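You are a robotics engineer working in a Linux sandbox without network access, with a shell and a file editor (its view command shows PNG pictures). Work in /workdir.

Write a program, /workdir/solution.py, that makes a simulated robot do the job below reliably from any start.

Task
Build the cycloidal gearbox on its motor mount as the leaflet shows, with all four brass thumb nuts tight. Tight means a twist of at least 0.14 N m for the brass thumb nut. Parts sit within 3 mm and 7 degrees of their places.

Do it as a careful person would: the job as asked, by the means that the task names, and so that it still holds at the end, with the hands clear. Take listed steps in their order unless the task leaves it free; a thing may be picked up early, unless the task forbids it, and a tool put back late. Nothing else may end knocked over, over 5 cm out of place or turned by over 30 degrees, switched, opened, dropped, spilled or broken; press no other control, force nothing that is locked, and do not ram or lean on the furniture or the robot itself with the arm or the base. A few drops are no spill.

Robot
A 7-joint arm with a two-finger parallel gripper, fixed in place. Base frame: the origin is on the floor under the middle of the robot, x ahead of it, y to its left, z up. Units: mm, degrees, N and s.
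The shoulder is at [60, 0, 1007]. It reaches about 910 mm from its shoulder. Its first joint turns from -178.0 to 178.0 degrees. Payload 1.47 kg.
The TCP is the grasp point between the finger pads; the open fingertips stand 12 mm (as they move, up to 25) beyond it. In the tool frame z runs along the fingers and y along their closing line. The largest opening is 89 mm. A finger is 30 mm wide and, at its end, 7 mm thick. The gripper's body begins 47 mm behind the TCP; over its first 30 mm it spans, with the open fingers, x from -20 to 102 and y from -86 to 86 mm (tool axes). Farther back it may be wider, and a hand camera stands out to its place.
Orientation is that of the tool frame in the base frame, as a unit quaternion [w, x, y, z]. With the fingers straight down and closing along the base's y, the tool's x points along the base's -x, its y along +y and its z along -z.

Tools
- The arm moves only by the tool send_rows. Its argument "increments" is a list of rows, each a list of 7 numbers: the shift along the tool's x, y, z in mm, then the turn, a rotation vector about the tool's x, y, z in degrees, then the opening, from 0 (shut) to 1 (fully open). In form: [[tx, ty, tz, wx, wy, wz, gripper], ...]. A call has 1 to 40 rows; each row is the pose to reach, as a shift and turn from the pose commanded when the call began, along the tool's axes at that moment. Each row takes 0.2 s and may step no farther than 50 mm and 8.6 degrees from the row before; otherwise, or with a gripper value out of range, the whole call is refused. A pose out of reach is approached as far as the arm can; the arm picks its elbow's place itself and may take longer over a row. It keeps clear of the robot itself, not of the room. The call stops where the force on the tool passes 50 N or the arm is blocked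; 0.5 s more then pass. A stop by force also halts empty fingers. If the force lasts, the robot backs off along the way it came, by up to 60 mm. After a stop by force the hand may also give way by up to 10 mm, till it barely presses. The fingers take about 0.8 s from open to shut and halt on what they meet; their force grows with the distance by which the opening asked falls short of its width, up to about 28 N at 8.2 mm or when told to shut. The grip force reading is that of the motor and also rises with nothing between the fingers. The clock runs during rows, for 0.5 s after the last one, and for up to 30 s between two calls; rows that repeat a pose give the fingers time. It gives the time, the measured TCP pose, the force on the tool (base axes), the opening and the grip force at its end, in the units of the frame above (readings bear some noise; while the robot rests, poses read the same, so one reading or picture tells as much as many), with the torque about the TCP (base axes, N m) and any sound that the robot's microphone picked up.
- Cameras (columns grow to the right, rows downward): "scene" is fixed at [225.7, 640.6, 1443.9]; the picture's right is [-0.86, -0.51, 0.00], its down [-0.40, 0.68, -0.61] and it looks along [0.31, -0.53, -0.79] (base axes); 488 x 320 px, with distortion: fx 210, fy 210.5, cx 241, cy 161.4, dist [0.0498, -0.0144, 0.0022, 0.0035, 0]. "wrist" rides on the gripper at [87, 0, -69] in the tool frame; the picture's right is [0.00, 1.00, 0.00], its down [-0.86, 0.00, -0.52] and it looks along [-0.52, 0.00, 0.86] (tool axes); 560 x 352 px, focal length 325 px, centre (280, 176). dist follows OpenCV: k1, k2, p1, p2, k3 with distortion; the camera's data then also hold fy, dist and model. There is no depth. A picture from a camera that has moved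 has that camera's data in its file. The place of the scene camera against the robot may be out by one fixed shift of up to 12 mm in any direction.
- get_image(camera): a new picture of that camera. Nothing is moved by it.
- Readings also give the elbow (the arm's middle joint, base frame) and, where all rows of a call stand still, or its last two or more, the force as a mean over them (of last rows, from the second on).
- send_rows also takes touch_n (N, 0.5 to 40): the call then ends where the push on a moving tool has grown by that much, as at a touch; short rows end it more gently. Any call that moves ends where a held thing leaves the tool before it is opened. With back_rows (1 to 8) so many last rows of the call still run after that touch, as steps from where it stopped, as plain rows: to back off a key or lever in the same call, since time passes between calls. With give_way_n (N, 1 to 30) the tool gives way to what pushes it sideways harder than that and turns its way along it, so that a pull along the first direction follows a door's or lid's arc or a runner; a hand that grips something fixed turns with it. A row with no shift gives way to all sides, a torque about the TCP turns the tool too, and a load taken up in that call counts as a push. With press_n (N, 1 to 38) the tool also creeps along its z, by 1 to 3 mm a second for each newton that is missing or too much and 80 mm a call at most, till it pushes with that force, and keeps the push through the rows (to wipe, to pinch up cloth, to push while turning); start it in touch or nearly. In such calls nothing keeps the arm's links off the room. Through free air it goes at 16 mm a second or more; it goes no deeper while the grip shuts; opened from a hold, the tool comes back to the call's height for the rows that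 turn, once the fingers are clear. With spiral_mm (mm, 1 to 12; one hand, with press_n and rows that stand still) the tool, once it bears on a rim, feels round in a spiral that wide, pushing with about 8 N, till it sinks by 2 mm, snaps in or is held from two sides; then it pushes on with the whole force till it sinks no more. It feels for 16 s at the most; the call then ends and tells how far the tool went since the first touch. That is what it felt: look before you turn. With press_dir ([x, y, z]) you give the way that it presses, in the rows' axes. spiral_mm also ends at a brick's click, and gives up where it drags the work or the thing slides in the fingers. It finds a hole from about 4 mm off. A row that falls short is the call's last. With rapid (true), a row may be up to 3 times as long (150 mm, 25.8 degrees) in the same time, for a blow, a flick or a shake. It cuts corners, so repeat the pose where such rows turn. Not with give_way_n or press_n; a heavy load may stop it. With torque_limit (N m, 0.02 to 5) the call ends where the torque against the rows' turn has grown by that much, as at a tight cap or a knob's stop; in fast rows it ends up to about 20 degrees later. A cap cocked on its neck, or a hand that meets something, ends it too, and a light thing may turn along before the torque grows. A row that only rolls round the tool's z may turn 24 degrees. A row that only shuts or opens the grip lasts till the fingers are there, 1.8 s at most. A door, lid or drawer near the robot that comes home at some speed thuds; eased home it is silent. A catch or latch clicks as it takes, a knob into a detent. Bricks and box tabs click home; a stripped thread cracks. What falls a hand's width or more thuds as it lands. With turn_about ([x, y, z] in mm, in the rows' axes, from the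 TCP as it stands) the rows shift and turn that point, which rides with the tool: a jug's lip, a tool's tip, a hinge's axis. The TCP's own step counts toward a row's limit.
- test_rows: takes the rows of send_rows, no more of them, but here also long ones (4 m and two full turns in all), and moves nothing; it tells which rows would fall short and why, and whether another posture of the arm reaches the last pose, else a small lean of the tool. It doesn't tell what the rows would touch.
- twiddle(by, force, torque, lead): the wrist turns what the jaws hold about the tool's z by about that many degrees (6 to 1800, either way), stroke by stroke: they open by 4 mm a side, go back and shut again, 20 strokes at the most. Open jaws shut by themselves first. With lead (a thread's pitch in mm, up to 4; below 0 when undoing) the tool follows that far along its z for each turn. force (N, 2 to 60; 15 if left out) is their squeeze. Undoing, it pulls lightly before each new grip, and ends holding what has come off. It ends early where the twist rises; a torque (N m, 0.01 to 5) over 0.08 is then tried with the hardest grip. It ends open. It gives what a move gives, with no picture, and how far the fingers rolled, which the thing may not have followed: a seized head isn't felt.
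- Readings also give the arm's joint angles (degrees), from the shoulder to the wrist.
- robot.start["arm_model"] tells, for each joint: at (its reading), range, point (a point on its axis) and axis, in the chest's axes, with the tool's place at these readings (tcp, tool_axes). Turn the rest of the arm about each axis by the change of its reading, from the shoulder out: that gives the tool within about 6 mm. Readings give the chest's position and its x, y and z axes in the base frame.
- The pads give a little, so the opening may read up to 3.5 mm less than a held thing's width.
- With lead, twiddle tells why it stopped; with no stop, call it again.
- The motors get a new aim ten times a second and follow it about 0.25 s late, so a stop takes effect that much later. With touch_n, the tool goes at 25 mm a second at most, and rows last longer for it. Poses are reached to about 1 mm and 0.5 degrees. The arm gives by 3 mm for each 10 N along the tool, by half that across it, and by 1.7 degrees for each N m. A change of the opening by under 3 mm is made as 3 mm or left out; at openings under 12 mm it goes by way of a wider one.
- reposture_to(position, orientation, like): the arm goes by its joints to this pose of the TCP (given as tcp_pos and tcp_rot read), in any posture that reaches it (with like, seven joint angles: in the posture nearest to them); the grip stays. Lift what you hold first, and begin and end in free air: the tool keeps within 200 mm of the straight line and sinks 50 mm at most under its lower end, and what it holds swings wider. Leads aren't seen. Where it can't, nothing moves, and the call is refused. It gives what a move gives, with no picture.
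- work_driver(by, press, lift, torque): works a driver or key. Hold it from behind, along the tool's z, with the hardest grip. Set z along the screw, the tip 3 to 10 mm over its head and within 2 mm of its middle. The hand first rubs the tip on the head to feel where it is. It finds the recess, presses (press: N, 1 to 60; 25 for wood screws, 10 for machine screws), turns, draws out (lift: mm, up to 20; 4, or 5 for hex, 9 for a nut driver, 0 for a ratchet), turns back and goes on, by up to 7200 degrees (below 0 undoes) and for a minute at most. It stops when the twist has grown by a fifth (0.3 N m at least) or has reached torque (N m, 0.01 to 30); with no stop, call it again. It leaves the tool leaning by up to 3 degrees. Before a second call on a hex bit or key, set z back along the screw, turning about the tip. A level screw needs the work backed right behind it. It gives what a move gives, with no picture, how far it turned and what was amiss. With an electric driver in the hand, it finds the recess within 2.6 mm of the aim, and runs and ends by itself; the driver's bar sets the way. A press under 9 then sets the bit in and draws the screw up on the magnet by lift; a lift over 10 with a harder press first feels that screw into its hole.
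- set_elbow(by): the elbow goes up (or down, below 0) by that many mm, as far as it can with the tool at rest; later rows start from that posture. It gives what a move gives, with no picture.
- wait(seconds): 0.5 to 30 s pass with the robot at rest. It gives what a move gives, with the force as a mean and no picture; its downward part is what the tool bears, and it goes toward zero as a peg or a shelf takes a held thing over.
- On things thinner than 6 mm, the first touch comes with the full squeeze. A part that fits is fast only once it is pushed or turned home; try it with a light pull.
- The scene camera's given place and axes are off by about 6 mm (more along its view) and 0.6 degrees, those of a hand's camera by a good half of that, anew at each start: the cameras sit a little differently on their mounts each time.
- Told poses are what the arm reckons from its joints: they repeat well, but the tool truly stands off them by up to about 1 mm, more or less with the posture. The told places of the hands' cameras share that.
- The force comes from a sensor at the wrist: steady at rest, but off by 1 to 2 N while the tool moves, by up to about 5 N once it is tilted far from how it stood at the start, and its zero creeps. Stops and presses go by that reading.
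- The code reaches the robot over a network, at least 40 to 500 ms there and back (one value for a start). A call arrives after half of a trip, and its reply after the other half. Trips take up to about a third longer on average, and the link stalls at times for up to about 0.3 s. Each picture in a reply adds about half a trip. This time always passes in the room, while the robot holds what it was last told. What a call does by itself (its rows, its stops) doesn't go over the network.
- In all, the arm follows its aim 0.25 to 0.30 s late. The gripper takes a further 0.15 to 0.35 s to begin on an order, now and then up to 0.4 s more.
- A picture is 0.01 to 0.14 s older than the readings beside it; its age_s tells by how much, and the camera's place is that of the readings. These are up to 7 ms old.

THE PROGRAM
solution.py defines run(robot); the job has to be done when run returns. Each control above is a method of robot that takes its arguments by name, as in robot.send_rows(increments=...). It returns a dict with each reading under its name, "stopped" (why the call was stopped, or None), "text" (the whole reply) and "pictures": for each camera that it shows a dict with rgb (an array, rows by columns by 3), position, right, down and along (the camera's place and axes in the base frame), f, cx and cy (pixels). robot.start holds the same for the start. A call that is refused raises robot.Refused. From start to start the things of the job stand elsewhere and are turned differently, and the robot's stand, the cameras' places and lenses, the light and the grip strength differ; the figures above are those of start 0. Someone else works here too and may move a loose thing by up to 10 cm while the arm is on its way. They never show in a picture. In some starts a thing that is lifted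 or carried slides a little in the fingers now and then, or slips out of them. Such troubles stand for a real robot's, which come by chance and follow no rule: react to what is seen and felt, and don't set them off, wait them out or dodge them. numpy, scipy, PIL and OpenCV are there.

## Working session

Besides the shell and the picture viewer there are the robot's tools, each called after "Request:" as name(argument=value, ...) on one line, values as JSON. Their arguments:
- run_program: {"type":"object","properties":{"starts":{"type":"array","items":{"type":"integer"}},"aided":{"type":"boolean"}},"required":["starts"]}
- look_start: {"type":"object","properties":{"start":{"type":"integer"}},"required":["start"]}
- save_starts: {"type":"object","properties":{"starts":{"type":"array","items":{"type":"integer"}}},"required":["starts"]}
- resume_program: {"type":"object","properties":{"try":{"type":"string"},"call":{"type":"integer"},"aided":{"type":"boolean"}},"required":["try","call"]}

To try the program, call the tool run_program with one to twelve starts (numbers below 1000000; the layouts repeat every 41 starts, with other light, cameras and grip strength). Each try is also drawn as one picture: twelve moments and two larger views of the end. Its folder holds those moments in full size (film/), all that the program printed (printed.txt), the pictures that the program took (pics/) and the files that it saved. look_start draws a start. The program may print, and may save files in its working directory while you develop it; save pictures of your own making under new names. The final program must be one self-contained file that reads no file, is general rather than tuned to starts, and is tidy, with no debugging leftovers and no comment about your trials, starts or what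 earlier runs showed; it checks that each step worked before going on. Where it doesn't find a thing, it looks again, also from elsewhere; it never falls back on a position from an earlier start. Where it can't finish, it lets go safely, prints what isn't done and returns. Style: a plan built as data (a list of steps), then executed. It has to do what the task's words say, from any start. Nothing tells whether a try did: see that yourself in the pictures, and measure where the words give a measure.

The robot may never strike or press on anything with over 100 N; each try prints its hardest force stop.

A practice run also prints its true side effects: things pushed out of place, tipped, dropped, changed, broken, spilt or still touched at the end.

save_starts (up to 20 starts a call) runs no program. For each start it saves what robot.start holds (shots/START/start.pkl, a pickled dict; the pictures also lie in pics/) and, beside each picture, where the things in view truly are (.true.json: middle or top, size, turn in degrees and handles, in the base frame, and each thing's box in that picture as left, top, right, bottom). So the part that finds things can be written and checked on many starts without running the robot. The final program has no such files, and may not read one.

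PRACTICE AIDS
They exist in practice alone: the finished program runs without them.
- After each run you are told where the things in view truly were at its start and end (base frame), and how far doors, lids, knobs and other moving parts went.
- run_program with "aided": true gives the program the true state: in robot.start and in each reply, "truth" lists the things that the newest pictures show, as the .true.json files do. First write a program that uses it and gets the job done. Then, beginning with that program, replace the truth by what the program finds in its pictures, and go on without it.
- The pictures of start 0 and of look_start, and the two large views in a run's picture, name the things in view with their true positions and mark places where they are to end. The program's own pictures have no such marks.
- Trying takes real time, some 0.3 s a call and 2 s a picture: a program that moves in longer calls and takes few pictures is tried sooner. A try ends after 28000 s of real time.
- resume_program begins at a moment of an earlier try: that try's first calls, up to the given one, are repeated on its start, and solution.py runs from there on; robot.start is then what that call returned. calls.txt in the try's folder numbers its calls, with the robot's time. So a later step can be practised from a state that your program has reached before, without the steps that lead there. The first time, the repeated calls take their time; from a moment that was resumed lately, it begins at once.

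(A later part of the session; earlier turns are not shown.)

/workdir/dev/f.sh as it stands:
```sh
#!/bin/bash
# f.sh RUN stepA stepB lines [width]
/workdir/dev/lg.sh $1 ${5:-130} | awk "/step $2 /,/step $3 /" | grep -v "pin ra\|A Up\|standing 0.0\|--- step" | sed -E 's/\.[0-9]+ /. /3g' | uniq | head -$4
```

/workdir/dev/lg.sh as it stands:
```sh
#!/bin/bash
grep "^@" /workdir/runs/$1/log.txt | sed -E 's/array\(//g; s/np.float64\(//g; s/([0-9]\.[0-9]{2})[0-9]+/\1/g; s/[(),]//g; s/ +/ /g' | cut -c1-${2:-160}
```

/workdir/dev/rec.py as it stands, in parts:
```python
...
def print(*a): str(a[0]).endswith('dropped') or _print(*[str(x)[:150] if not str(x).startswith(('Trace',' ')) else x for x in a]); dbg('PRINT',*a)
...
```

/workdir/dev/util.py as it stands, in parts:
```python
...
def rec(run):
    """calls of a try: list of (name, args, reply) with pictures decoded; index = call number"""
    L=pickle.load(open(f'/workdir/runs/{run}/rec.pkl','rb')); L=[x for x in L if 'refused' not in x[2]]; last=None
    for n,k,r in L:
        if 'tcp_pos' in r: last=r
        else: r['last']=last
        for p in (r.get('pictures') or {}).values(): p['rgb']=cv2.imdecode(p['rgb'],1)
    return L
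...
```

```bash
cd /workdir && dev/f.sh 032_start10 15 16 17 | tail -13; n=$(grep -n "did not get to \[265" runs/032_start4/log.txt | head -1 | cut -d: -f1); sed -n "$((n-5)),$((n+3))p" runs/032_start4/log.txt | cut -c1-190 | grep -v "search\|PRINT"; for p in "blue cam does not come" "did not get to \[431"; do n=$(grep -n "$p" runs/032_start4/log.txt | head -1 | cut -d: -f1); sed -n "$((n-5)),$((n-1))p" runs/032_start4/log.txt | cut -c1-150; done; python3 - <<'EOF'
import sys; sys.path.insert(0,'dev')
from util import *
L=rec('032_start4'); print([r['joint angles'] for n,k,r in L[-3:] if 'tcp_pos' in r]); print(L[-1][2]['text'][-420:])
EOF
```

```text
@1053 look 0.88
@1053 take [449.36 498.92 745. 133.95] roll 1. tilt 0 0. True room 17. 22 [ 0. 0. 57.87] 0
@1057 PRINT fit ring pin 8: the fingers hold nothing
@1061 look 0.88
@1061 take [449.72 498.9 745. 134. ] roll -78. tilt 0 0. True room 17. 22 [ 0. 0. 57.87] 0
@1065 PRINT fit ring pin 8: the fingers hold nothing
@1069 look 0.89
@1069 take [449.65 498.74 745. 133.94] roll 81. tilt 0 0. True room 17. 22 [ 0. 0. 57.87] 0
@1073 PRINT fit ring pin 8: the fingers hold nothing
@1077 look 0.88
@1092 search ['ring p' 0 529 376 823 0.76]
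@1105 lying 0.84 [529.4 377. 824.52] 6. 0
@1105 take [529.4 377.23 801. 6. ] roll 57. tilt 0 0. False room 4. 22 [ 0. 0. 57.87] 0
   #707 send t1611.8 [264.9, 346.1, 762.1] F[-0.4, 0.3, 0.6] Mz0.06 w8.0 j3=-45.2 j7=74.8 {'touch_n': 1.5} row 6: TOUCH
@707 set down [277.58 367.59 738.97  59.7 ] [-0.31 -0.16 -0.94] roll 0.0 -70.0 [125.7, 92.0, -45.2, 157.9, 21.7, -92.6, 74.8]
   #708 send t1613.0 [264.9, 346.0, 762.0] F[-0.4, -0.2, -0.3] Mz0.05 w17.6 j3=-45.2 j7=74.8  
   #709 send t1615.1 [264.8, 346.0, 822.0] F[-0.6, 0.0, -0.3] Mz0.02 w17.6 j3=-57.0 j7=75.3  
   #710 send t1617.8 [264.6, 345.8, 922.1] F[-0.3, -0.3, -0.7] Mz0.04 w17.6 j3=-113.8 j7=104.9  
   #711 send t1619.6 [264.4, 345.9, 921.9] F[-0.4, -0.4, -0.4] Mz0.04 w88.8 j3=-113.6 j7=105.0  
   #275 send t638.7 [438.9, 325.6, 889.2] F[-0.1, -0.3, 0.5] Mz0.01 w30.1 j3=22.6 j7=-70.3  
   #276 send t642.0 [439.5, 325.9, 829.4] F[-0.3, -0.1, 0.2] Mz0.02 w30.1 j3=21.6 j7=-68.5 {'touch_n': 4} 
   #277 send t643.5 [445.1, 328.8, 829.9] F[12.5, 8.1, 0.2] Mz0.1 w16.0 j3=21.4 j7=-68.7  
   #278 send t645.0 [446.3, 327.3, 834.8] F[0.3, 0.2, -0.5] Mz0.01 w16.0 j3=21.5 j7=-68.9 {'touch_n': 15} row 3: TOUCH
   #279 send t646.4 [445.0, 327.3, 834.8] F[0.1, -0.1, -0.2] Mz0.02 w30.1 j3=21.6 j7=-68.8  
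   #497 send t1131.6 [424.7, 482.5, 770.7] F[-0.8, 0.1, -0.1] Mz0.03 w70.7 j3=-2.8 j7=-46.2 {'touch_n': 4} 
   #498 send t1134.2 [429.3, 485.6, 782.6] F[1.8, 0.9, 13.2] Mz0.01 w25.9 j3=-2.7 j7=-46.4  
   #499 send t1137.0 [431.0, 486.7, 786.5] F[-0.4, 0.4, 0.2] Mz0.03 w70.7 j3=-2.3 j7=-46.5  
@499 PRINT fit teal disc: the fingers stopped 26 mm apart on the teal disc
   #500 send t1140.4 [424.6, 482.9, 831.6] F[-0.6, 0.4, -0.1] Mz0.03 w70.7 j3=-2.2 j7=-45.9 {'touch_n': 25} 
[[122.5, 83.8, -113.6, 138.3, -86.1, -94.7, 105.0], [122.5, 83.8, -113.6, 138.3, -86.1, -94.7, 105.0], [122.5, 83.8, -113.6, 138.3, -86.1, -94.7, 105.0]]
, 0.03]
width: 88.8
finger_force: 0.0
joint angles: [122.5, 83.8, -113.6, 138.3, -86.1, -94.7, 105.0]
elbow: [-54.9, 269.1, 1059.7]
out of reach, approached as far as the arm can: row 1 (row 1: the arm would meet the robot's body; short by 25.0 mm and 0.0 degrees)
joints allow a turn about the tool's z of: [0.0, -280.0]
chest position: [0.1, 0.2, 1006.9]
chest axes: [[1.0, 0.0, 0.0], [0.0, 1.0, 0.0], [0.0, 0.0, 1.0]]
```

```bash
cd /workdir && wc -l src/*.py && cat build.sh && cat src/10_shapes.py src/20_vision.py
```

```text
  186 src/10_shapes.py
  261 src/20_vision.py
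   94 src/25_strays.py
  150 src/30_arm.py
  235 src/40_bench.py
  180 src/45_grasps.py
  548 src/50_job.py
 1654 total
#!/bin/bash
# build.sh [test file]: dev build of solution.py
cd /workdir; cat src/*.py $1 dev/rec.py > solution.py; cp solution.py dev/sol.py; python3 -c "import sys; sys.path.insert(0,'dev'); import sol"
"""Builds the cycloidal gearbox on its motor mount. Units: mm, degrees, N."""
import re
from contextlib import suppress
from dataclasses import dataclass, replace
from functools import lru_cache
from itertools import product

import cv2
import numpy as np
from scipy.ndimage import binary_fill_holes, gaussian_filter1d, maximum_filter
from scipy.optimize import least_squares
from scipy.spatial.transform import Rotation


class Trouble(Exception):
    """A step did not work; the message says what was seen or felt."""


# ---------------------------------------------------------------- geometry
# The pose of a thing is [x, y, z of its foot, yaw]; a fallen thing leans toward its yaw.
# An outline is an array of rows [point, normal]; the normal points away from the face it bounds.

UP = np.array([0.0, 0.0, 1.0])


def polar(radius, angle, z=0.0):
    return np.array([radius * np.cos(np.radians(angle)), radius * np.sin(np.radians(angle)), z])


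def heading(vector):
    return float(np.degrees(np.arctan2(vector[1], vector[0])))


def wrap(angle, period=360.0):
    return (angle + period / 2) % period - period / 2


def apart(a, b):
    """Distance as seen from above."""
    return float(np.hypot(a[0] - b[0], a[1] - b[1]))


def spin(angle):
    c, s, _ = polar(1, angle)
    return np.array([[c, -s, 0], [s, c, 0], [0, 0, 1]])


def placed(rows, pose):
    """Points, or an outline, taken from a thing's own frame to the base frame."""
    rows, turn = np.asarray(rows, float), spin(pose[3]).T
    points = rows[..., :3] @ turn + pose[:3]
    return points if rows.shape[-1] == 3 else np.hstack([points, rows[:, 3:] @ turn])


def leaning(points, lean):
    c, s, _ = polar(1, lean)
    return points @ np.array([[c, 0, -s], [0, 1, 0], [s, 0, c]])


def rim(radius, centre, count=40, start=0.0, end=360.0):
    angles = start + (np.arange(count) + 0.5) * (end - start) / count
    return np.array([[*(polar(radius, a) + centre), *polar(1, a)] for a in angles])


def drum(radius, low, high):
    return np.vstack([rim(radius, z * UP, 24)[:, :3] for z in (low, high)])


def hollow(outline):
    return outline * [1, 1, 1, -1, -1, -1]


def holes(number, circle, radius, z, first=0.0):
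    return np.vstack([hollow(rim(radius, polar(circle, first + 360 * k / number, z), 14))
                      for k in range(number)])


def side(distance, half, z, angle=0.0, count=16):
    rows = [[distance, y, z, 1, 0, 0] for y in np.linspace(-half, half, count)]
    return placed(rows, [0, 0, 0, angle])


def dee(radius, flat, x, z):
    """A circle round (x, 0) with a flat toward +x."""
    cut = np.degrees(np.arccos(flat / radius))
    return np.vstack([rim(radius, [x, 0, z], 24, cut + 8, 352 - cut),
                      side(x + flat, 0.75 * polar(radius, cut)[1], z, count=12)])


def lobes(valley, z):
    a = np.linspace(0, 2 * np.pi, 98, endpoint=False)
    radius = 27.85 - 1.8 * np.cos(7 * a) - 0.19 * np.cos(14 * a)
    points = np.stack([radius * np.cos(a), radius * np.sin(a), np.full_like(a, z)], 1)
    normals = np.cross(np.roll(points, -1, 0) - np.roll(points, 1, 0), UP)
    normals /= np.linalg.norm(normals, axis=1, keepdims=True)
    return placed(np.hstack([points, normals]), [0, 0, 0, valley])


# ---------------------------------------------------------------- the kit

BENCH_Z = 740.0          # height of the bench top
PLATE = 60.0             # heights on the mount, from its foot
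WASHER = PLATE + 1.8
SHAFT_TOP = PLATE + 25.5
POST_TOP = PLATE + 28.2
STUD_TOP = PLATE + 46.3
THROW = 1.8              # eccentricity of the cams
DRIVE_CIRCLE = 19.0
PIN_CIRCLE = 32.0
STUD_CIRCLE = 40.0 * 2 ** 0.5


@dataclass(eq=False)
class Kind:
    name: str
    outline: np.ndarray   # edges of its upper faces, the main face first
    shade: tuple          # mix of R, G, B and greenness in which those faces stand out bright
    hues: tuple           # range of the main face's hue, None for grey
    period: float         # turn after which it looks the same, 0 if round
    half: tuple           # half length, half width and corner radius from above
    height: float
    width: float = 0.0    # between the fingers
    probe: float = 1.0    # opening at which the fingertips bear on it alone, once it is fitted
    tips: float = 2.5     # height of the fingertips over its foot, when gripped
    ledge: float = 0.0    # height of its wide part, where it is gripped above that
    push: float = 10.0    # force that it stands without tipping in the fingers
    body: tuple = ()      # its convex pieces, the widest first
    rests: tuple = (0, 90)   # leans at which it rests on a level; 180 too if its ends differ

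    def __post_init__(self):
        self.body = self.body or (drum(self.width / 2, 0, self.height),)
        self.hull = np.vstack(self.body)
        self.size = np.hypot(self.half[0], self.height / 2)

    @property
    def face(self):
        return self.outline[np.abs(self.outline[:, 2] - self.outline[0, 2]) < 2.5]


def cam_outline(offset):
    return np.vstack([rim(7.6, 9 * UP), hollow(dee(4.6, 3.4, offset, 9))])


def ring_outline(outer, inner, z):
    return np.vstack([rim(outer, z * UP), hollow(rim(inner, z * UP, 28))])


def disc_outline(valley):
    return np.vstack([lobes(valley, 9), holes(7, DRIVE_CIRCLE, 4.3, 9), hollow(rim(12.3, 9 * UP))])


def square(half, z):
    return np.vstack([side(50, half, z, 90 * k) for k in range(4)])


RED_CAM = Kind("red cam", cam_outline(-THROW), (1, -0.3, 0), (-20, 20), 360,
               (8, 8, 8), 9, 16, 11, push=3)
BLUE_CAM = Kind("blue cam", cam_outline(THROW), (0, -0.3, 1), (200, 250), 360,
                (8, 8, 8), 9, 16, 11, push=3)
BUSH = Kind("bronze bush", ring_outline(11.5, 8.8, 9), (1, 0, -0.3), (25, 75), 0,
            (12, 12, 12), 9, 24, 19.5, push=3)
NUT = Kind("thumb nut", ring_outline(9.3, 3.7, 14), (1, 0, -0.3), (33, 80), 0,
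           (10, 10, 10), 14, 20, 10, 3.5, body=(drum(10, 4, 14), drum(7, 0, 4)), rests=(0, 90, 180))
ORANGE_DISC = Kind("orange disc", disc_outline(0), (1, 0, -0.3), (8, 34), 360 / 7,
                   (30, 30, 30), 9, 56.6, 36)
TEAL_DISC = Kind("teal disc", disc_outline(180), (-0.8, 0.3, 1), (160, 195), 360 / 7,
                 (30, 30, 30), 9, 56.6, 36)
FLANGE = Kind("output flange", np.vstack([rim(25, 23.5 * UP, 60), rim(11.6, 52 * UP)]),
              (0, -0.3, 0, -250), None, 360 / 7, (25, 25, 25), 52, 24, 14, 38, 23.5,
              body=(drum(25, 17, 23.5), drum(12, 23.5, 52), drum(21, 0, 17)), rests=(0, 115, 180))
COVER = Kind("cover", np.vstack([square(40, 9), holes(8, PIN_CIRCLE, 4.6, 9),
                                 holes(4, STUD_CIRCLE, 3.4, 9, 45), ring_outline(20.4, 12.6, 23.7)]),
             (0.6, -0.3, 0.7), None, 90, (50, 50, 6), 24, 42, 31, 12.5, 10,
             body=(np.vstack([square(47, 0), square(47, 10)])[:, :3], drum(21, 10, 24)), rests=(0, 180))
PIN = Kind("ring pin", rim(3.0, 46 * UP, 20), (-0.3, 0, 1), None, 0, (4, 4, 4), 46, 8, 1, 33)
RACK = Kind("pin rack", np.vstack([side(62, 25, 20, a, 12) for a in (0, 180)]
                                  + [side(32, 54, 20, a, 24) for a in (90, 270)]),
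            (1.3, -0.5, -0.2), (15, 65), 180, (62, 32, 4), 20)
MOUNT = Kind("motor mount", np.vstack([square(27, PLATE), holes(8, PIN_CIRCLE, 4.3, PLATE),
                                       hollow(rim(23, WASHER * UP, 48))]),
             (0.6, -0.3, 0.7), None, 90, (50, 50, 6), STUD_TOP)
RACK_HOLES = np.array([[x, y, 5.0] for y in (-16, 16) for x in (-45, -15, 15, 45)])
LEAFLET_HALF, LEAFLET_DEPTH, LEAFLET_HEIGHT = 210.0, 193.0, 265.0
DISCS = ORANGE_DISC, TEAL_DISC


# ---------------------------------------------------------------- seeing

CAMERA_AT = np.array([87.0, 0.0, -69.0])                       # in the tool frame
CAMERA_AXES = np.array([[0, 1, 0], [-0.8562, 0, -0.5167], [-0.5167, 0, 0.8562]]).T
MAT_COLOUR = np.array([0.76, 1.0, 0.84])
# What may be amiss with the hand camera: shift, turn, focal length (%), distortion (%).
LENS_SPREAD = np.array([3.0, 3.0, 3.0, 0.5, 0.5, 0.5, 1.5, 2.0])


def tip_reach(width):
    """How far the fingertips stand beyond the TCP at an opening."""
    return float(np.sqrt(55 ** 2 - (width / 2 - 9) ** 2) - 29.9)


def greenness(rgb):
    return np.log((rgb[..., 1] + 4) / (0.7 * rgb[..., 0] + 0.3 * rgb[..., 2] + 4))


class View:
    """A picture with its camera. Pixels that show the fingers are left out."""

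    def __init__(self, picture, lens=np.zeros(8), width=None):
        self.rgb = np.asarray(picture["rgb"], np.float32)
        axes = np.array([picture["right"], picture["down"], picture["along"]], float).T
        self.told = np.array(picture["position"], float), Rotation.from_matrix(axes).as_matrix(), picture["f"]
        self.middle = np.array([picture["cx"], picture["cy"]]) - 0.5
        self.correct(lens)
        self.clear = np.zeros(self.rgb.shape[:2], np.float32)
        self.clear[2:-2, 2:-2] = 1
        if width is not None:
            tool = self.told[1] @ CAMERA_AXES.T
            for way in (-1, 1):
                finger = [[x, way * (width / 2 + y), tip_reach(width) - back]
                          for x in (-15, 15) for y, back in ((1, 0), (8, 0), (1, 60), (22, 60))]
                self.hide((np.array(finger) - CAMERA_AT) @ tool.T + self.told[0])

    def correct(self, lens):
        place, axes, focal = self.told
        self.place = place + axes @ lens[:3]
        self.axes = axes @ Rotation.from_rotvec(lens[3:6], degrees=True).as_matrix()
        self.focal, self.bulge = focal * (1 + lens[6] / 100), lens[7] / 100

    def hide(self, points):
        """Leaves out what lies behind the hull of these points."""
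        cv2.fillConvexPoly(self.clear, cv2.convexHull(self.project(points).round().astype(np.int32)), 0)

    def project(self, points):
        local = (points - self.place) @ self.axes
        flat = np.clip(local[..., :2] / np.maximum(local[..., 2:], 1.0), -2, 2)
        return flat * self.focal * (1 + self.bulge * (flat ** 2).sum(-1, keepdims=True)) + self.middle

    def sample(self, image, points, smooth=cv2.INTER_LINEAR):
        pixels = self.project(points if points.ndim == 3 else points[None]).astype(np.float32)
        values = cv2.remap(image, pixels[..., 0], pixels[..., 1], smooth)
        return values if points.ndim == 3 else values[0]

    def shows(self, points):
        return self.sample(self.clear, points) > 0.99

    def shaded(self, shade):
        return np.dstack([self.rgb, greenness(self.rgb)])[..., :len(shade)] @ np.float32(shade)

    def balanced(self):
        """The picture with the green mat as its white balance."""
        pixels = self.rgb[::4, ::4].reshape(-1, 3)
        mat = pixels[(greenness(pixels) > 0.12) & (pixels[:, 1] > 35)]
        return np.float32(self.rgb * (MAT_COLOUR / np.median(mat, 0) if len(mat) > 200 else 1 / 128))


def across_sight(view, point):
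    """Two axes across the line of sight to a point, and one along it."""
    return np.linalg.svd([point - view.place])[2][[1, 2, 0]]


def level_grid(centre, span, step, z):
    ticks = np.arange(-round(span / step), round(span / step) + 1) * step
    x, y = np.meshgrid(ticks + centre[0], ticks + centre[1])
    return np.stack([x, y, np.full_like(x, z)], -1)


def match(view, kind, near, span, step, yaws=None):
    """Slides a kind's outline over the picture; gives (score, pose), the best first."""
    face = kind.face
    size = np.hypot(face[:, 0], face[:, 1]).max()
    if yaws is None:
        yaws = np.arange(0, kind.period, step * (30 if size < 10 else 100 / size)) if kind.period else [0]
    grid = level_grid(near, span + size + 2 * step, step, near[2] + face[0, 2])
    image = cv2.GaussianBlur(view.sample(view.shaded(kind.shade), grid), (0, 0), 0.8)
    slope_y, slope_x = np.gradient(image)
    seen = cv2.erode(view.shows(grid).astype(np.float32), np.ones((5, 5)))
    weight = seen / (np.hypot(slope_x, slope_y) + 4.0)
    reach = int(size / step) + 2
    best, best_yaw = np.full(image.shape, -1.0), np.zeros(image.shape)
    for yaw in yaws:
        rows = placed(face, [0, 0, 0, yaw])
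        across, down = (np.round(rows[:, :2] / step).astype(int) + reach).T
        score = 0
        for slope, normal in ((slope_x, rows[:, 3]), (slope_y, rows[:, 4])):
            kernel = np.zeros((2 * reach + 1,) * 2, np.float32)
            np.add.at(kernel, (down, across), -normal / len(rows))
            score = score + cv2.filter2D(slope * weight, -1, kernel, borderType=cv2.BORDER_CONSTANT)
        best_yaw[score > best] = yaw
        best = np.maximum(best, score)
    inside = np.abs(grid[..., :2] - near[:2]).max(-1) <= span
    peaks = np.argwhere((best == maximum_filter(best, reach)) & (best > 0.2) & inside)
    found = [(best[i, j], np.array([*grid[i, j, :2], near[2], best_yaw[i, j]])) for i, j in peaks]
    return sorted(found, key=lambda hit: -hit[0])


def has_colour(view, kind, pose):
    rows = placed(kind.face, pose)
    points = rows[:, :3] - (1.2 if kind.half[0] < 15 else 2.0) * rows[:, 3:]
    points = points[view.shows(points)]
    if len(points) < len(rows) / 3:
        return False
    rgb = np.median(view.sample(view.balanced(), points), 0)
    hue, saturation, _ = cv2.cvtColor(rgb[None, None], cv2.COLOR_RGB2HSV)[0, 0]
    if kind.hues is None:
        return saturation < 0.3 and not (90 < hue < 170 and saturation > 0.15)
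    glares = kind in (BUSH, NUT) and np.median(view.sample(view.rgb, points).max(1)) > 235
    return glares or ((hue - kind.hues[0]) % 360 <= kind.hues[1] - kind.hues[0] and saturation > 0.15)


def find_edges(view, image, rows, window):
    """For each outline point: the pixel where the face ends, the edge's normal, and if it is there."""
    step = min(0.1, window / 10) if window < 2.5 else window / 25
    offsets = np.arange(-window - 3 * step, window + 3.5 * step, step)
    lines = rows[:, None, :3] + rows[:, None, 3:] * offsets[None, :, None]
    fall = -gaussian_filter1d(view.sample(image, lines, cv2.INTER_CUBIC), 0.2 / step, 1, order=1) / step
    at = fall.argmax(1)
    points = rows[:, :3] + rows[:, 3:] * offsets[at][:, None]
    pixel_size = np.linalg.norm(points - view.place, axis=1) / view.focal
    there = (at > 2) & (at < len(offsets) - 3) & (fall.max(1) * pixel_size > 4) & view.shows(points)
    pixels = view.project(points)
    along = view.project(points + 0.1 * np.cross(UP, rows[:, 3:])) - pixels
    along /= np.linalg.norm(along, axis=1, keepdims=True) + 1e-9
    return pixels, along[:, ::-1] * [1, -1], there


def fit(views, shade, model, guess, spread, windows=(2.0, 1.0, 0.8)):
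    """Adjusts the numbers of a model till its outline lies on the edges in the views.

    Gives the numbers and the share of the outline in view that lies on an edge."""
    guess, spread = np.array(guess, float), np.array(spread, float)
    images = [view.shaded(shade) for view in views]
    change = np.zeros(len(guess))
    for window in windows:
        rows = model(guess + change * spread)
        edges = [find_edges(view, image, rows, window) for view, image in zip(views, images)]

        def misses(trial):
            points = model(guess + trial * spread)[:, :3]
            return np.concatenate([((view.project(points) - pixels) * normals).sum(1)[there]
                                   for view, (pixels, normals, there) in zip(views, edges)])

        def softened(trial):
            miss, scale = misses(trial), max(0.4, window / 2)
            return np.concatenate([np.sign(miss) * scale * np.sqrt(np.log1p((miss / scale) ** 2)), trial])

        change = least_squares(softened, change, max_nfev=15).x
    on_edge = (np.abs(misses(change)) < 1.0).sum()
    in_view = sum(view.shows(rows[:, :3]).sum() for view in views)
    return guess + change * spread, on_edge / max(in_view, len(rows) * len(views) / 2)


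def refine(views, kind, pose, rise=0.01, windows=(2.0, 1.0, 0.8)):
    """Fits the pose of a thing; rise is how unsure its height is."""
    return fit(views, kind.shade, lambda trial: placed(kind.outline, trial), pose,
               [5, 5, rise, 20 if kind.period else 0.01], windows)


def spot(view, kind, near, span, step, least=0.4):
    """The things of a kind that a view shows round a place, as (score, pose), the best first."""
    return [(score, pose) for score, pose in match(view, kind, np.asarray(near, float), span, step)[:12]
            if score > least and has_colour(view, kind, pose)]


def standing(views, kind, near):
    """The score and the pose of a thing that stands about level near a place, at whatever height."""
    face, step = kind.face[0, 2] * UP, 0.6 if kind.half[1] < 30 else 1.0
    hits = [(*hit, view) for view in views for hit in match(view, kind, near, 14, step)[:1]]
    hits = sorted((hit for hit in hits if hit[0] > 0.5), key=lambda hit: -hit[0])[:3]
    if len(hits) < 2:
        return 0.0, None
    scores, poses, views = zip(*hits)
    across = [across_sight(view, pose[:3] + face)[:2] for pose, view in zip(poses, views)]
    point, missed, *_ = np.linalg.lstsq(np.vstack(across), np.ravel([a @ v.place for a, v in zip(across, views)]), rcond=None)
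    if missed.sum() > 8 or not any(map(has_colour, views, [kind] * 3, poses)):
        return 0.0, None
    return scores[1], refine(views, kind, np.r_[point - face, poses[0][3]], rise=3)[0]


def mat_bearing(picture):
    """In which direction the green mat lies from the shoulder."""
    view = View(picture)
    grid = level_grid(SHOULDER, 800, 8, BENCH_Z)
    rgb = cv2.GaussianBlur(view.sample(view.rgb, grid), (0, 0), 1.5)
    usable = view.shows(grid) & (np.linalg.norm(grid[..., :2] - SHOULDER[:2], axis=-1) < 800)
    green = greenness(rgb)
    mat = usable & (green > np.mean(np.percentile(green[usable], [20, 95])))
    count, labels, sizes, _ = cv2.connectedComponentsWithStats(mat.astype(np.uint8))
    if count < 2:
        return 0.0
    return heading(grid[labels == 1 + sizes[1:, cv2.CC_STAT_AREA].argmax()].mean(0) - SHOULDER)


def calibrate(views, mount):
    """Finds the hand camera's errors and the mount's pose from views all round the mount."""
    def model(numbers):
        for view in views:
            view.correct(numbers[:8])
        return placed(MOUNT.outline, numbers[8:])

    targets = []
    for view in views:
        hits = match(view, MOUNT, mount, 14, 0.8, mount[3] + np.arange(-4, 5, 2))
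        if not hits:
            raise Trouble("the mount is missing in a close view")
        pose, _ = refine([view], MOUNT, hits[0][1], 8, (3.0, 1.5, 1.0))
        targets.append(view.project(placed(MOUNT.outline, pose)[::8, :3]))
    guess, spread = np.r_[np.zeros(8), mount], np.r_[LENS_SPREAD, 20, 20, 0.15, 10]

    def misses(change):
        points = model(guess + change * spread)[::8, :3]
        return np.concatenate([(view.project(points) - target).ravel()
                               for view, target in zip(views, targets)] + [change])

    rough = guess + least_squares(misses, np.zeros(12), loss="soft_l1").x * spread
    numbers, share = fit(views, MOUNT.shade, model, rough, spread, (1.2, 1.0))
    if share < 0.6:
        raise Trouble("the close views of the mount do not agree")
    return numbers[:8], numbers[8:]


def shaft_flat(view, mount):
    """The yaw of the flat on the motor shaft: on that side its bright end is cut away."""
    mount, _ = refine([view], MOUNT, mount, windows=(1.0,))
    edge = [[2.7, y, SHAFT_TOP - 0.8] for y in (-1, 0, 1)]
    sides = sorted((view.sample(view.rgb, placed(edge, [*mount[:3], yaw])).mean(), yaw)
                   for yaw in mount[3] + np.arange(0, 360, 90))
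    if sides[0][0] > 0.8 * sides[1][0]:
        raise Trouble("the flat of the motor shaft is not seen")
    return sides[0][1]


def flange_yaw(view, pose):
    """The yaw of the standing flange, by the edges of the drive pins that show under its plate."""
    across = polar(1, heading(pose[:3] - view.place) + 90)
    foot = pose[:3] + across * (across @ (refine([view], FLANGE, pose)[0] - pose)[:3])
    view.hide(rim(FLANGE.half[0] + 0.5, foot + 17 * UP)[:, :3])
    image = np.log(view.rgb.mean(2) + 10)

    def contrast(yaw):
        points = foot + [polar(DRIVE_CIRCLE, yaw + k * FLANGE.period, z) for k in range(7) for z in range(1, 14)]
        shades = [view.sample(image, points + way * across, cv2.INTER_CUBIC) for way in (-3.5, -1.3, 1.3, 3.5)]
        edges = np.sqrt(np.abs((shades[0] - shades[1]) * (shades[3] - shades[2])))
        return np.average(edges, weights=view.shows(points) + 1e-6)

    return max(np.arange(0, FLANGE.period, 0.5), key=contrast)
```

```bash
cd /workdir && cat src/25_strays.py src/30_arm.py
```

```text
# ---------------------------------------------------------------- seeing fallen parts
# A part that has slipped out may lie anyhow and on anything. It is sought by its colour
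# and silhouette in several pictures at once.

ODD_LEANS = {PIN: (45, 60, 75), NUT: (35,), COVER: (10,), FLANGE: (15, 35, 55, 75, 95, 135)}


def ramp(values, none, full):
    return np.clip((np.float32(values) - none) / (full - none), 0, 1)


def likeness(view, kind):
    """How much each pixel looks like a piece of that kind. Of a steel pin only the gleam shows."""
    rgb = cv2.GaussianBlur(view.balanced(), (0, 0), 0.7)
    hue, saturation, value = np.moveaxis(cv2.cvtColor(rgb, cv2.COLOR_RGB2HSV), -1, 0)
    if kind.hues:
        off_hue = np.abs(wrap(hue - np.mean(kind.hues))) / np.ptp(kind.hues)
        return ramp(off_hue, 0.55, 0.35) * ramp(saturation, 0.2, 0.6) * ramp(value, 0.1, 0.25)
    grey = ramp(greenness(128 * rgb), 0.2, 0.12) * ramp(saturation, 0.35, 0.2)
    if kind is PIN:
        white = np.uint8(np.clip(80 * rgb.min(2), 0, 255))
        return grey * ramp(cv2.subtract(white, cv2.medianBlur(white, 25)), 8, 48)
    if kind is FLANGE:
        return np.maximum(grey * ramp(value, 1.4, 0.9), ramp(value, 0.55, 0.4))
    return grey * ramp(value, 0.6, 0.9)


def shown_pieces(kind, lean):
    """The pieces of a part that have its likeness."""
    if kind is PIN:
        return [drum(2.4, 1, 45) - [2.8, 0, 0] if lean else drum(3.2, 45, 46)]
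    return kind.body[:2]


def contrast(image, pieces, band):
    """For each place of a silhouette: how much brighter the image is in it than in a band round it."""
    size = 2 * (int(np.abs(np.vstack(pieces)).max()) + band) + 5
    fine = np.zeros((3 * size, 3 * size), np.float32)
    for piece in pieces:
        cv2.fillConvexPoly(fine, cv2.convexHull(np.int32(3 * piece + 1.5 * size)), 1)
    inside = cv2.resize(fine, (size, size), interpolation=cv2.INTER_AREA)
    outside = cv2.dilate(inside, cv2.getStructuringElement(cv2.MORPH_ELLIPSE, (2 * band + 1,) * 2)) - inside
    return cv2.filter2D(image, -1, inside / inside.sum() - outside / outside.sum())


def glimpses(sights, kind, near, span):
    """The points over the mat at which several pictures show a spot of the kind's size, the clearest first."""
    thin = min(kind.width, kind.height)
    radius = 0.8 * np.sqrt(thin * kind.half[0] / 2)
    step = max(2, radius / 3)
    grid = level_grid(near, span, step, BENCH_Z).reshape(1, -1, 3) + np.arange(thin / 2, 140, step)[:, None, None] * UP
    spots = []
    for view, image in sights:
        pixels = radius * view.focal / np.linalg.norm(view.place - near)
        spots.append(view.sample(contrast(image, [drum(pixels, 0, 0)[:, :2]], int(pixels) + 2) * view.clear, grid))
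    score = np.sort(spots, 0)[-3:-1].mean(0)
    peaks = (score == maximum_filter(score, 5)) & (score > 0.12)
    return grid[peaks][np.argsort(-score[peaks])]


def fit_silhouette(sights, kind, near, span, attitudes, floor):
    """The best (score, middle, yaw, lean) of a part near a point. One that rests on the floor there counts more."""
    step = max(0.6, kind.size / 24)
    ticks = np.linspace(-span, span, 2 * min(12, round(span / step)) + 1)
    shifts = np.stack(np.meshgrid(ticks, ticks, ticks), -1).reshape(-1, 3)
    heights, sides, fits = near[2] + shifts[:, 2] - floor(near + shifts), [], []
    for view, image in sights:
        frame = across_sight(view, near)
        patch = view.sample(image, near + level_grid((0, 0), 1.8 * span + 1.7 * kind.size, step, 0) @ frame)
        x, y, _ = np.round(shifts @ frame.T / step).astype(int).T + len(patch) // 2
        sides.append((frame[:2].T / step, patch, y * len(patch) + x))
    for yaw, lean in attitudes:
        hull, *pieces = [leaning(piece - kind.height / 2 * UP, lean) @ spin(yaw).T
                         for piece in (kind.hull, *shown_pieces(kind, lean))]
        score = np.mean([contrast(patch, [piece @ frame for piece in pieces], max(4, int(3 / step))).take(index)
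                         for frame, patch, index in sides], 0) - 0.05 * (lean not in kind.rests)
        propped = 0.15 if kind is PIN and not lean else 0.7
        score -= np.interp(heights + hull[:, 2].min(), [-26, -21, -5, -0.7, 0.7, 6], [1, propped, 0.15, 0, 0, 0.12])
        fits.append((score.max(), near + shifts[score.argmax()], yaw, lean))
    return max(fits, key=lambda found: found[0])


def lying(sights, kind, near, floor):
    """The score, pose and lean of a part of which there is a glimpse at a point."""
    attitudes = [(yaw, lean) for lean in kind.rests + ODD_LEANS.get(kind, (20, 40, 65))
                 for yaw in range(0, 360, 10 if lean % 180 or kind is COVER else 360)]
    _, middle, yaw, lean = fit_silhouette(sights, kind, near, kind.size, attitudes, floor)
    attitudes = [(yaw + turn, lean + more) for turn in range(-6, 7, 2)
                 for more in ((0,) if lean in kind.rests else (-9, -4, 0, 4, 9))]
    score, middle, yaw, lean = fit_silhouette(sights, kind, middle, kind.size / 5, attitudes, floor)
    lean = lean if lean > 25 else 0
    return score, np.r_[placed(leaning(-kind.height / 2 * UP, lean), [*middle, yaw]), yaw], lean


# ---------------------------------------------------------------- moving
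# The tool's attitude is a yaw, the heading in which its camera looks, and a tilt,
# which swings the fingers toward that heading. Yaws are not wrapped: they follow joint 7.

SHOULDER = np.array([60.0, 0.0, 1007.0])
FULL_OPENING = 88.8
WRIST_REACH = 646.0


def attitude(yaw, tilt=0.0):
    return Rotation.from_euler("ZY", [yaw, 180 - tilt], degrees=True).as_matrix()


def easy_yaw(point):
    """The yaw at which joint 7 stands in the middle of its range."""
    return heading(np.asarray(point)[:2] - SHOULDER[:2]) + 180


def easy_tilt(point):
    """A raised hand that leans more than this over a point folds the arm."""
    return float(np.interp(apart(point, SHOULDER), [350, 550, 800], [-15, -28, -45]))


def stretch(point, yaw, tilt):
    """How far the wrist is from the shoulder."""
    along = attitude(yaw, tilt)[:, 2]
    flange = point - 246.8 * along - SHOULDER
    outward = flange - (flange @ along) * along
    return float(np.linalg.norm(flange - 76 * outward / np.linalg.norm(outward)))


def in_reach(point, yaw, tilt, spare=6.0):
    return 130 < stretch(point, yaw, tilt) < WRIST_REACH - spare and abs(yaw - easy_yaw(point)) < 168


class Hand:
    """The arm and its gripper, with their latest readings."""

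    def __init__(self, robot):
        self.robot = robot
        self.lens = np.zeros(8)
        self.note(robot.start)
        self.opening = self.width

    def note(self, reply):
        w, x, y, z = reply["tcp_rot"]
        self.at = np.array(reply["tcp_pos"], float)
        self.axes = Rotation.from_quat([x, y, z, w]).as_matrix()
        self.width, self.joints = reply["width"], reply["joint angles"]
        self.force = np.array(reply["contact_force"], float)
        by_joint = easy_yaw(self.at) - self.joints[6]
        self.yaw = by_joint + wrap(heading(self.axes[:, 1]) - 90 - by_joint)
        self.tilt = float(np.degrees(np.arcsin(-self.axes[2, 0])))
        return reply

    @property
    def holding(self):
        return self.opening == 0 and self.width > 3

    def send(self, rows, **options):
        grip = float(np.clip(self.opening / FULL_OPENING, 0, 1))
        held = self.holding
        reply = self.note(self.robot.send_rows(increments=[[*map(float, row), grip] for row in rows], **options))
        if held and (not self.holding or "left the tool" in (reply["stopped"] or "")):
            self.width = 0.0
            raise Trouble("the fingers hold nothing")
        return reply

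    def stand(self, rows, **options):
        return self.send([np.zeros(6)] * rows, **options)

    def row(self, point, axes):
        turn = Rotation.from_matrix(self.axes.T @ axes).as_rotvec(degrees=True)
        return np.r_[self.axes.T @ (point - self.at), turn]

    def move(self, point, yaw=None, tilt=None, rest=0, pace=45.0, **options):
        """Goes straight to a pose, easing in and out, and rests there for some rows."""
        goal = np.r_[point, self.yaw if yaw is None else yaw, self.tilt if tilt is None else tilt]
        while True:
            start = np.r_[self.at, self.yaw, self.tilt]
            way = goal - start
            length = max(np.linalg.norm(way[:3]) / pace, np.linalg.norm(way[3:]) / 8, 1e-6)
            if length <= 20:
                break
            halfway = start + way / 2
            self.move(halfway[:3], *halfway[3:])
        ease = [step for step in (0.07, 0.4) if 3 * step < length]
        margin = max(ease, default=0)
        marks = np.linspace(margin, length - margin, int(np.ceil(length - 2 * margin)) + 1)[1:]
        marks = [*ease[1:], *marks, *[length - step for step in ([0] + ease)[-2::-1]]]
        poses = [start + way * mark / length for mark in marks]
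        rows = [self.row(pose[:3], attitude(*pose[3:])) for pose in poses]
        reply = self.send(rows + rows[-1:] * rest, **options)
        if "touch_n" in options and reply["stopped"]:
            return False
        if reply["stopped"] or np.linalg.norm(self.at - goal[:3]) > 5 or abs(self.yaw - goal[3]) > 3:
            raise Trouble(f"the arm did not get to {goal.round()}: {reply['stopped'] or 'out of reach'}")
        return True

    def creep(self, way, touch, step=2.4):
        """Shifts the tool slowly; tells whether it went all the way without a touch."""
        count = int(np.clip(np.linalg.norm(way) / step, 1, 40))
        rows = [self.row(self.at + way * (k + 1) / count, self.axes) for k in range(count)]
        return not self.send(rows, touch_n=touch)["stopped"]

    def press(self, force, rows, **options):
        """Presses down for a while, and then takes the strain out of the arm."""
        unloaded = self.force
        stopped = self.stand(rows, press_n=force, press_dir=[*map(float, -self.axes[2])], **options)["stopped"]
        for _ in range(0 if stopped else 5):
            load = self.force - unloaded
            if np.linalg.norm(load) < 2:
                break
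            self.send([np.r_[load @ self.axes * max(0.3, 1.2 / np.linalg.norm(load)), 0, 0, 0]] * 2)
        return stopped or ""

    def twiddle(self, **arguments):
        stopped = self.note(self.robot.twiddle(**arguments))["stopped"]
        self.opening = self.width
        return stopped or ""

    def rise(self, z):
        if self.at[2] < z - 3:
            self.move([*self.at[:2], z])

    def square_up(self, point, yaw, tilt=0.0):
        """Goes to a pose in free air by the joints, ending with the elbow on top."""
        x, y, z, w = Rotation.from_matrix(attitude(yaw, tilt)).as_quat()
        like = [easy_yaw(point) - 180, 10, 0, 100, 0, 70, easy_yaw(point) - yaw]
        self.note(self.robot.reposture_to(position=[*map(float, point)], like=[*map(float, like)],
                                          orientation=[*map(float, (w, x, y, z))]))

    def grip(self, opening):
        self.opening = opening
        self.stand(1)

    def look(self):
        return View(self.robot.get_image(camera="wrist")["pictures"]["wrist"], self.lens, self.width)

    def look_at(self, target, distance, yaw, tilt, pixel=(0, 0)):
        """Takes a picture that shows the target so many pixels off its middle."""
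        self.move(viewpoint(target, distance, yaw, tilt, pixel), yaw, tilt, rest=3)
        return self.look()


def viewpoint(target, distance, yaw, tilt, pixel=(0, 0)):
    ray = CAMERA_AXES @ np.r_[pixel, 325.0]
    return np.asarray(target[:3]) - attitude(yaw, tilt) @ (CAMERA_AT + distance * ray / np.linalg.norm(ray))
```

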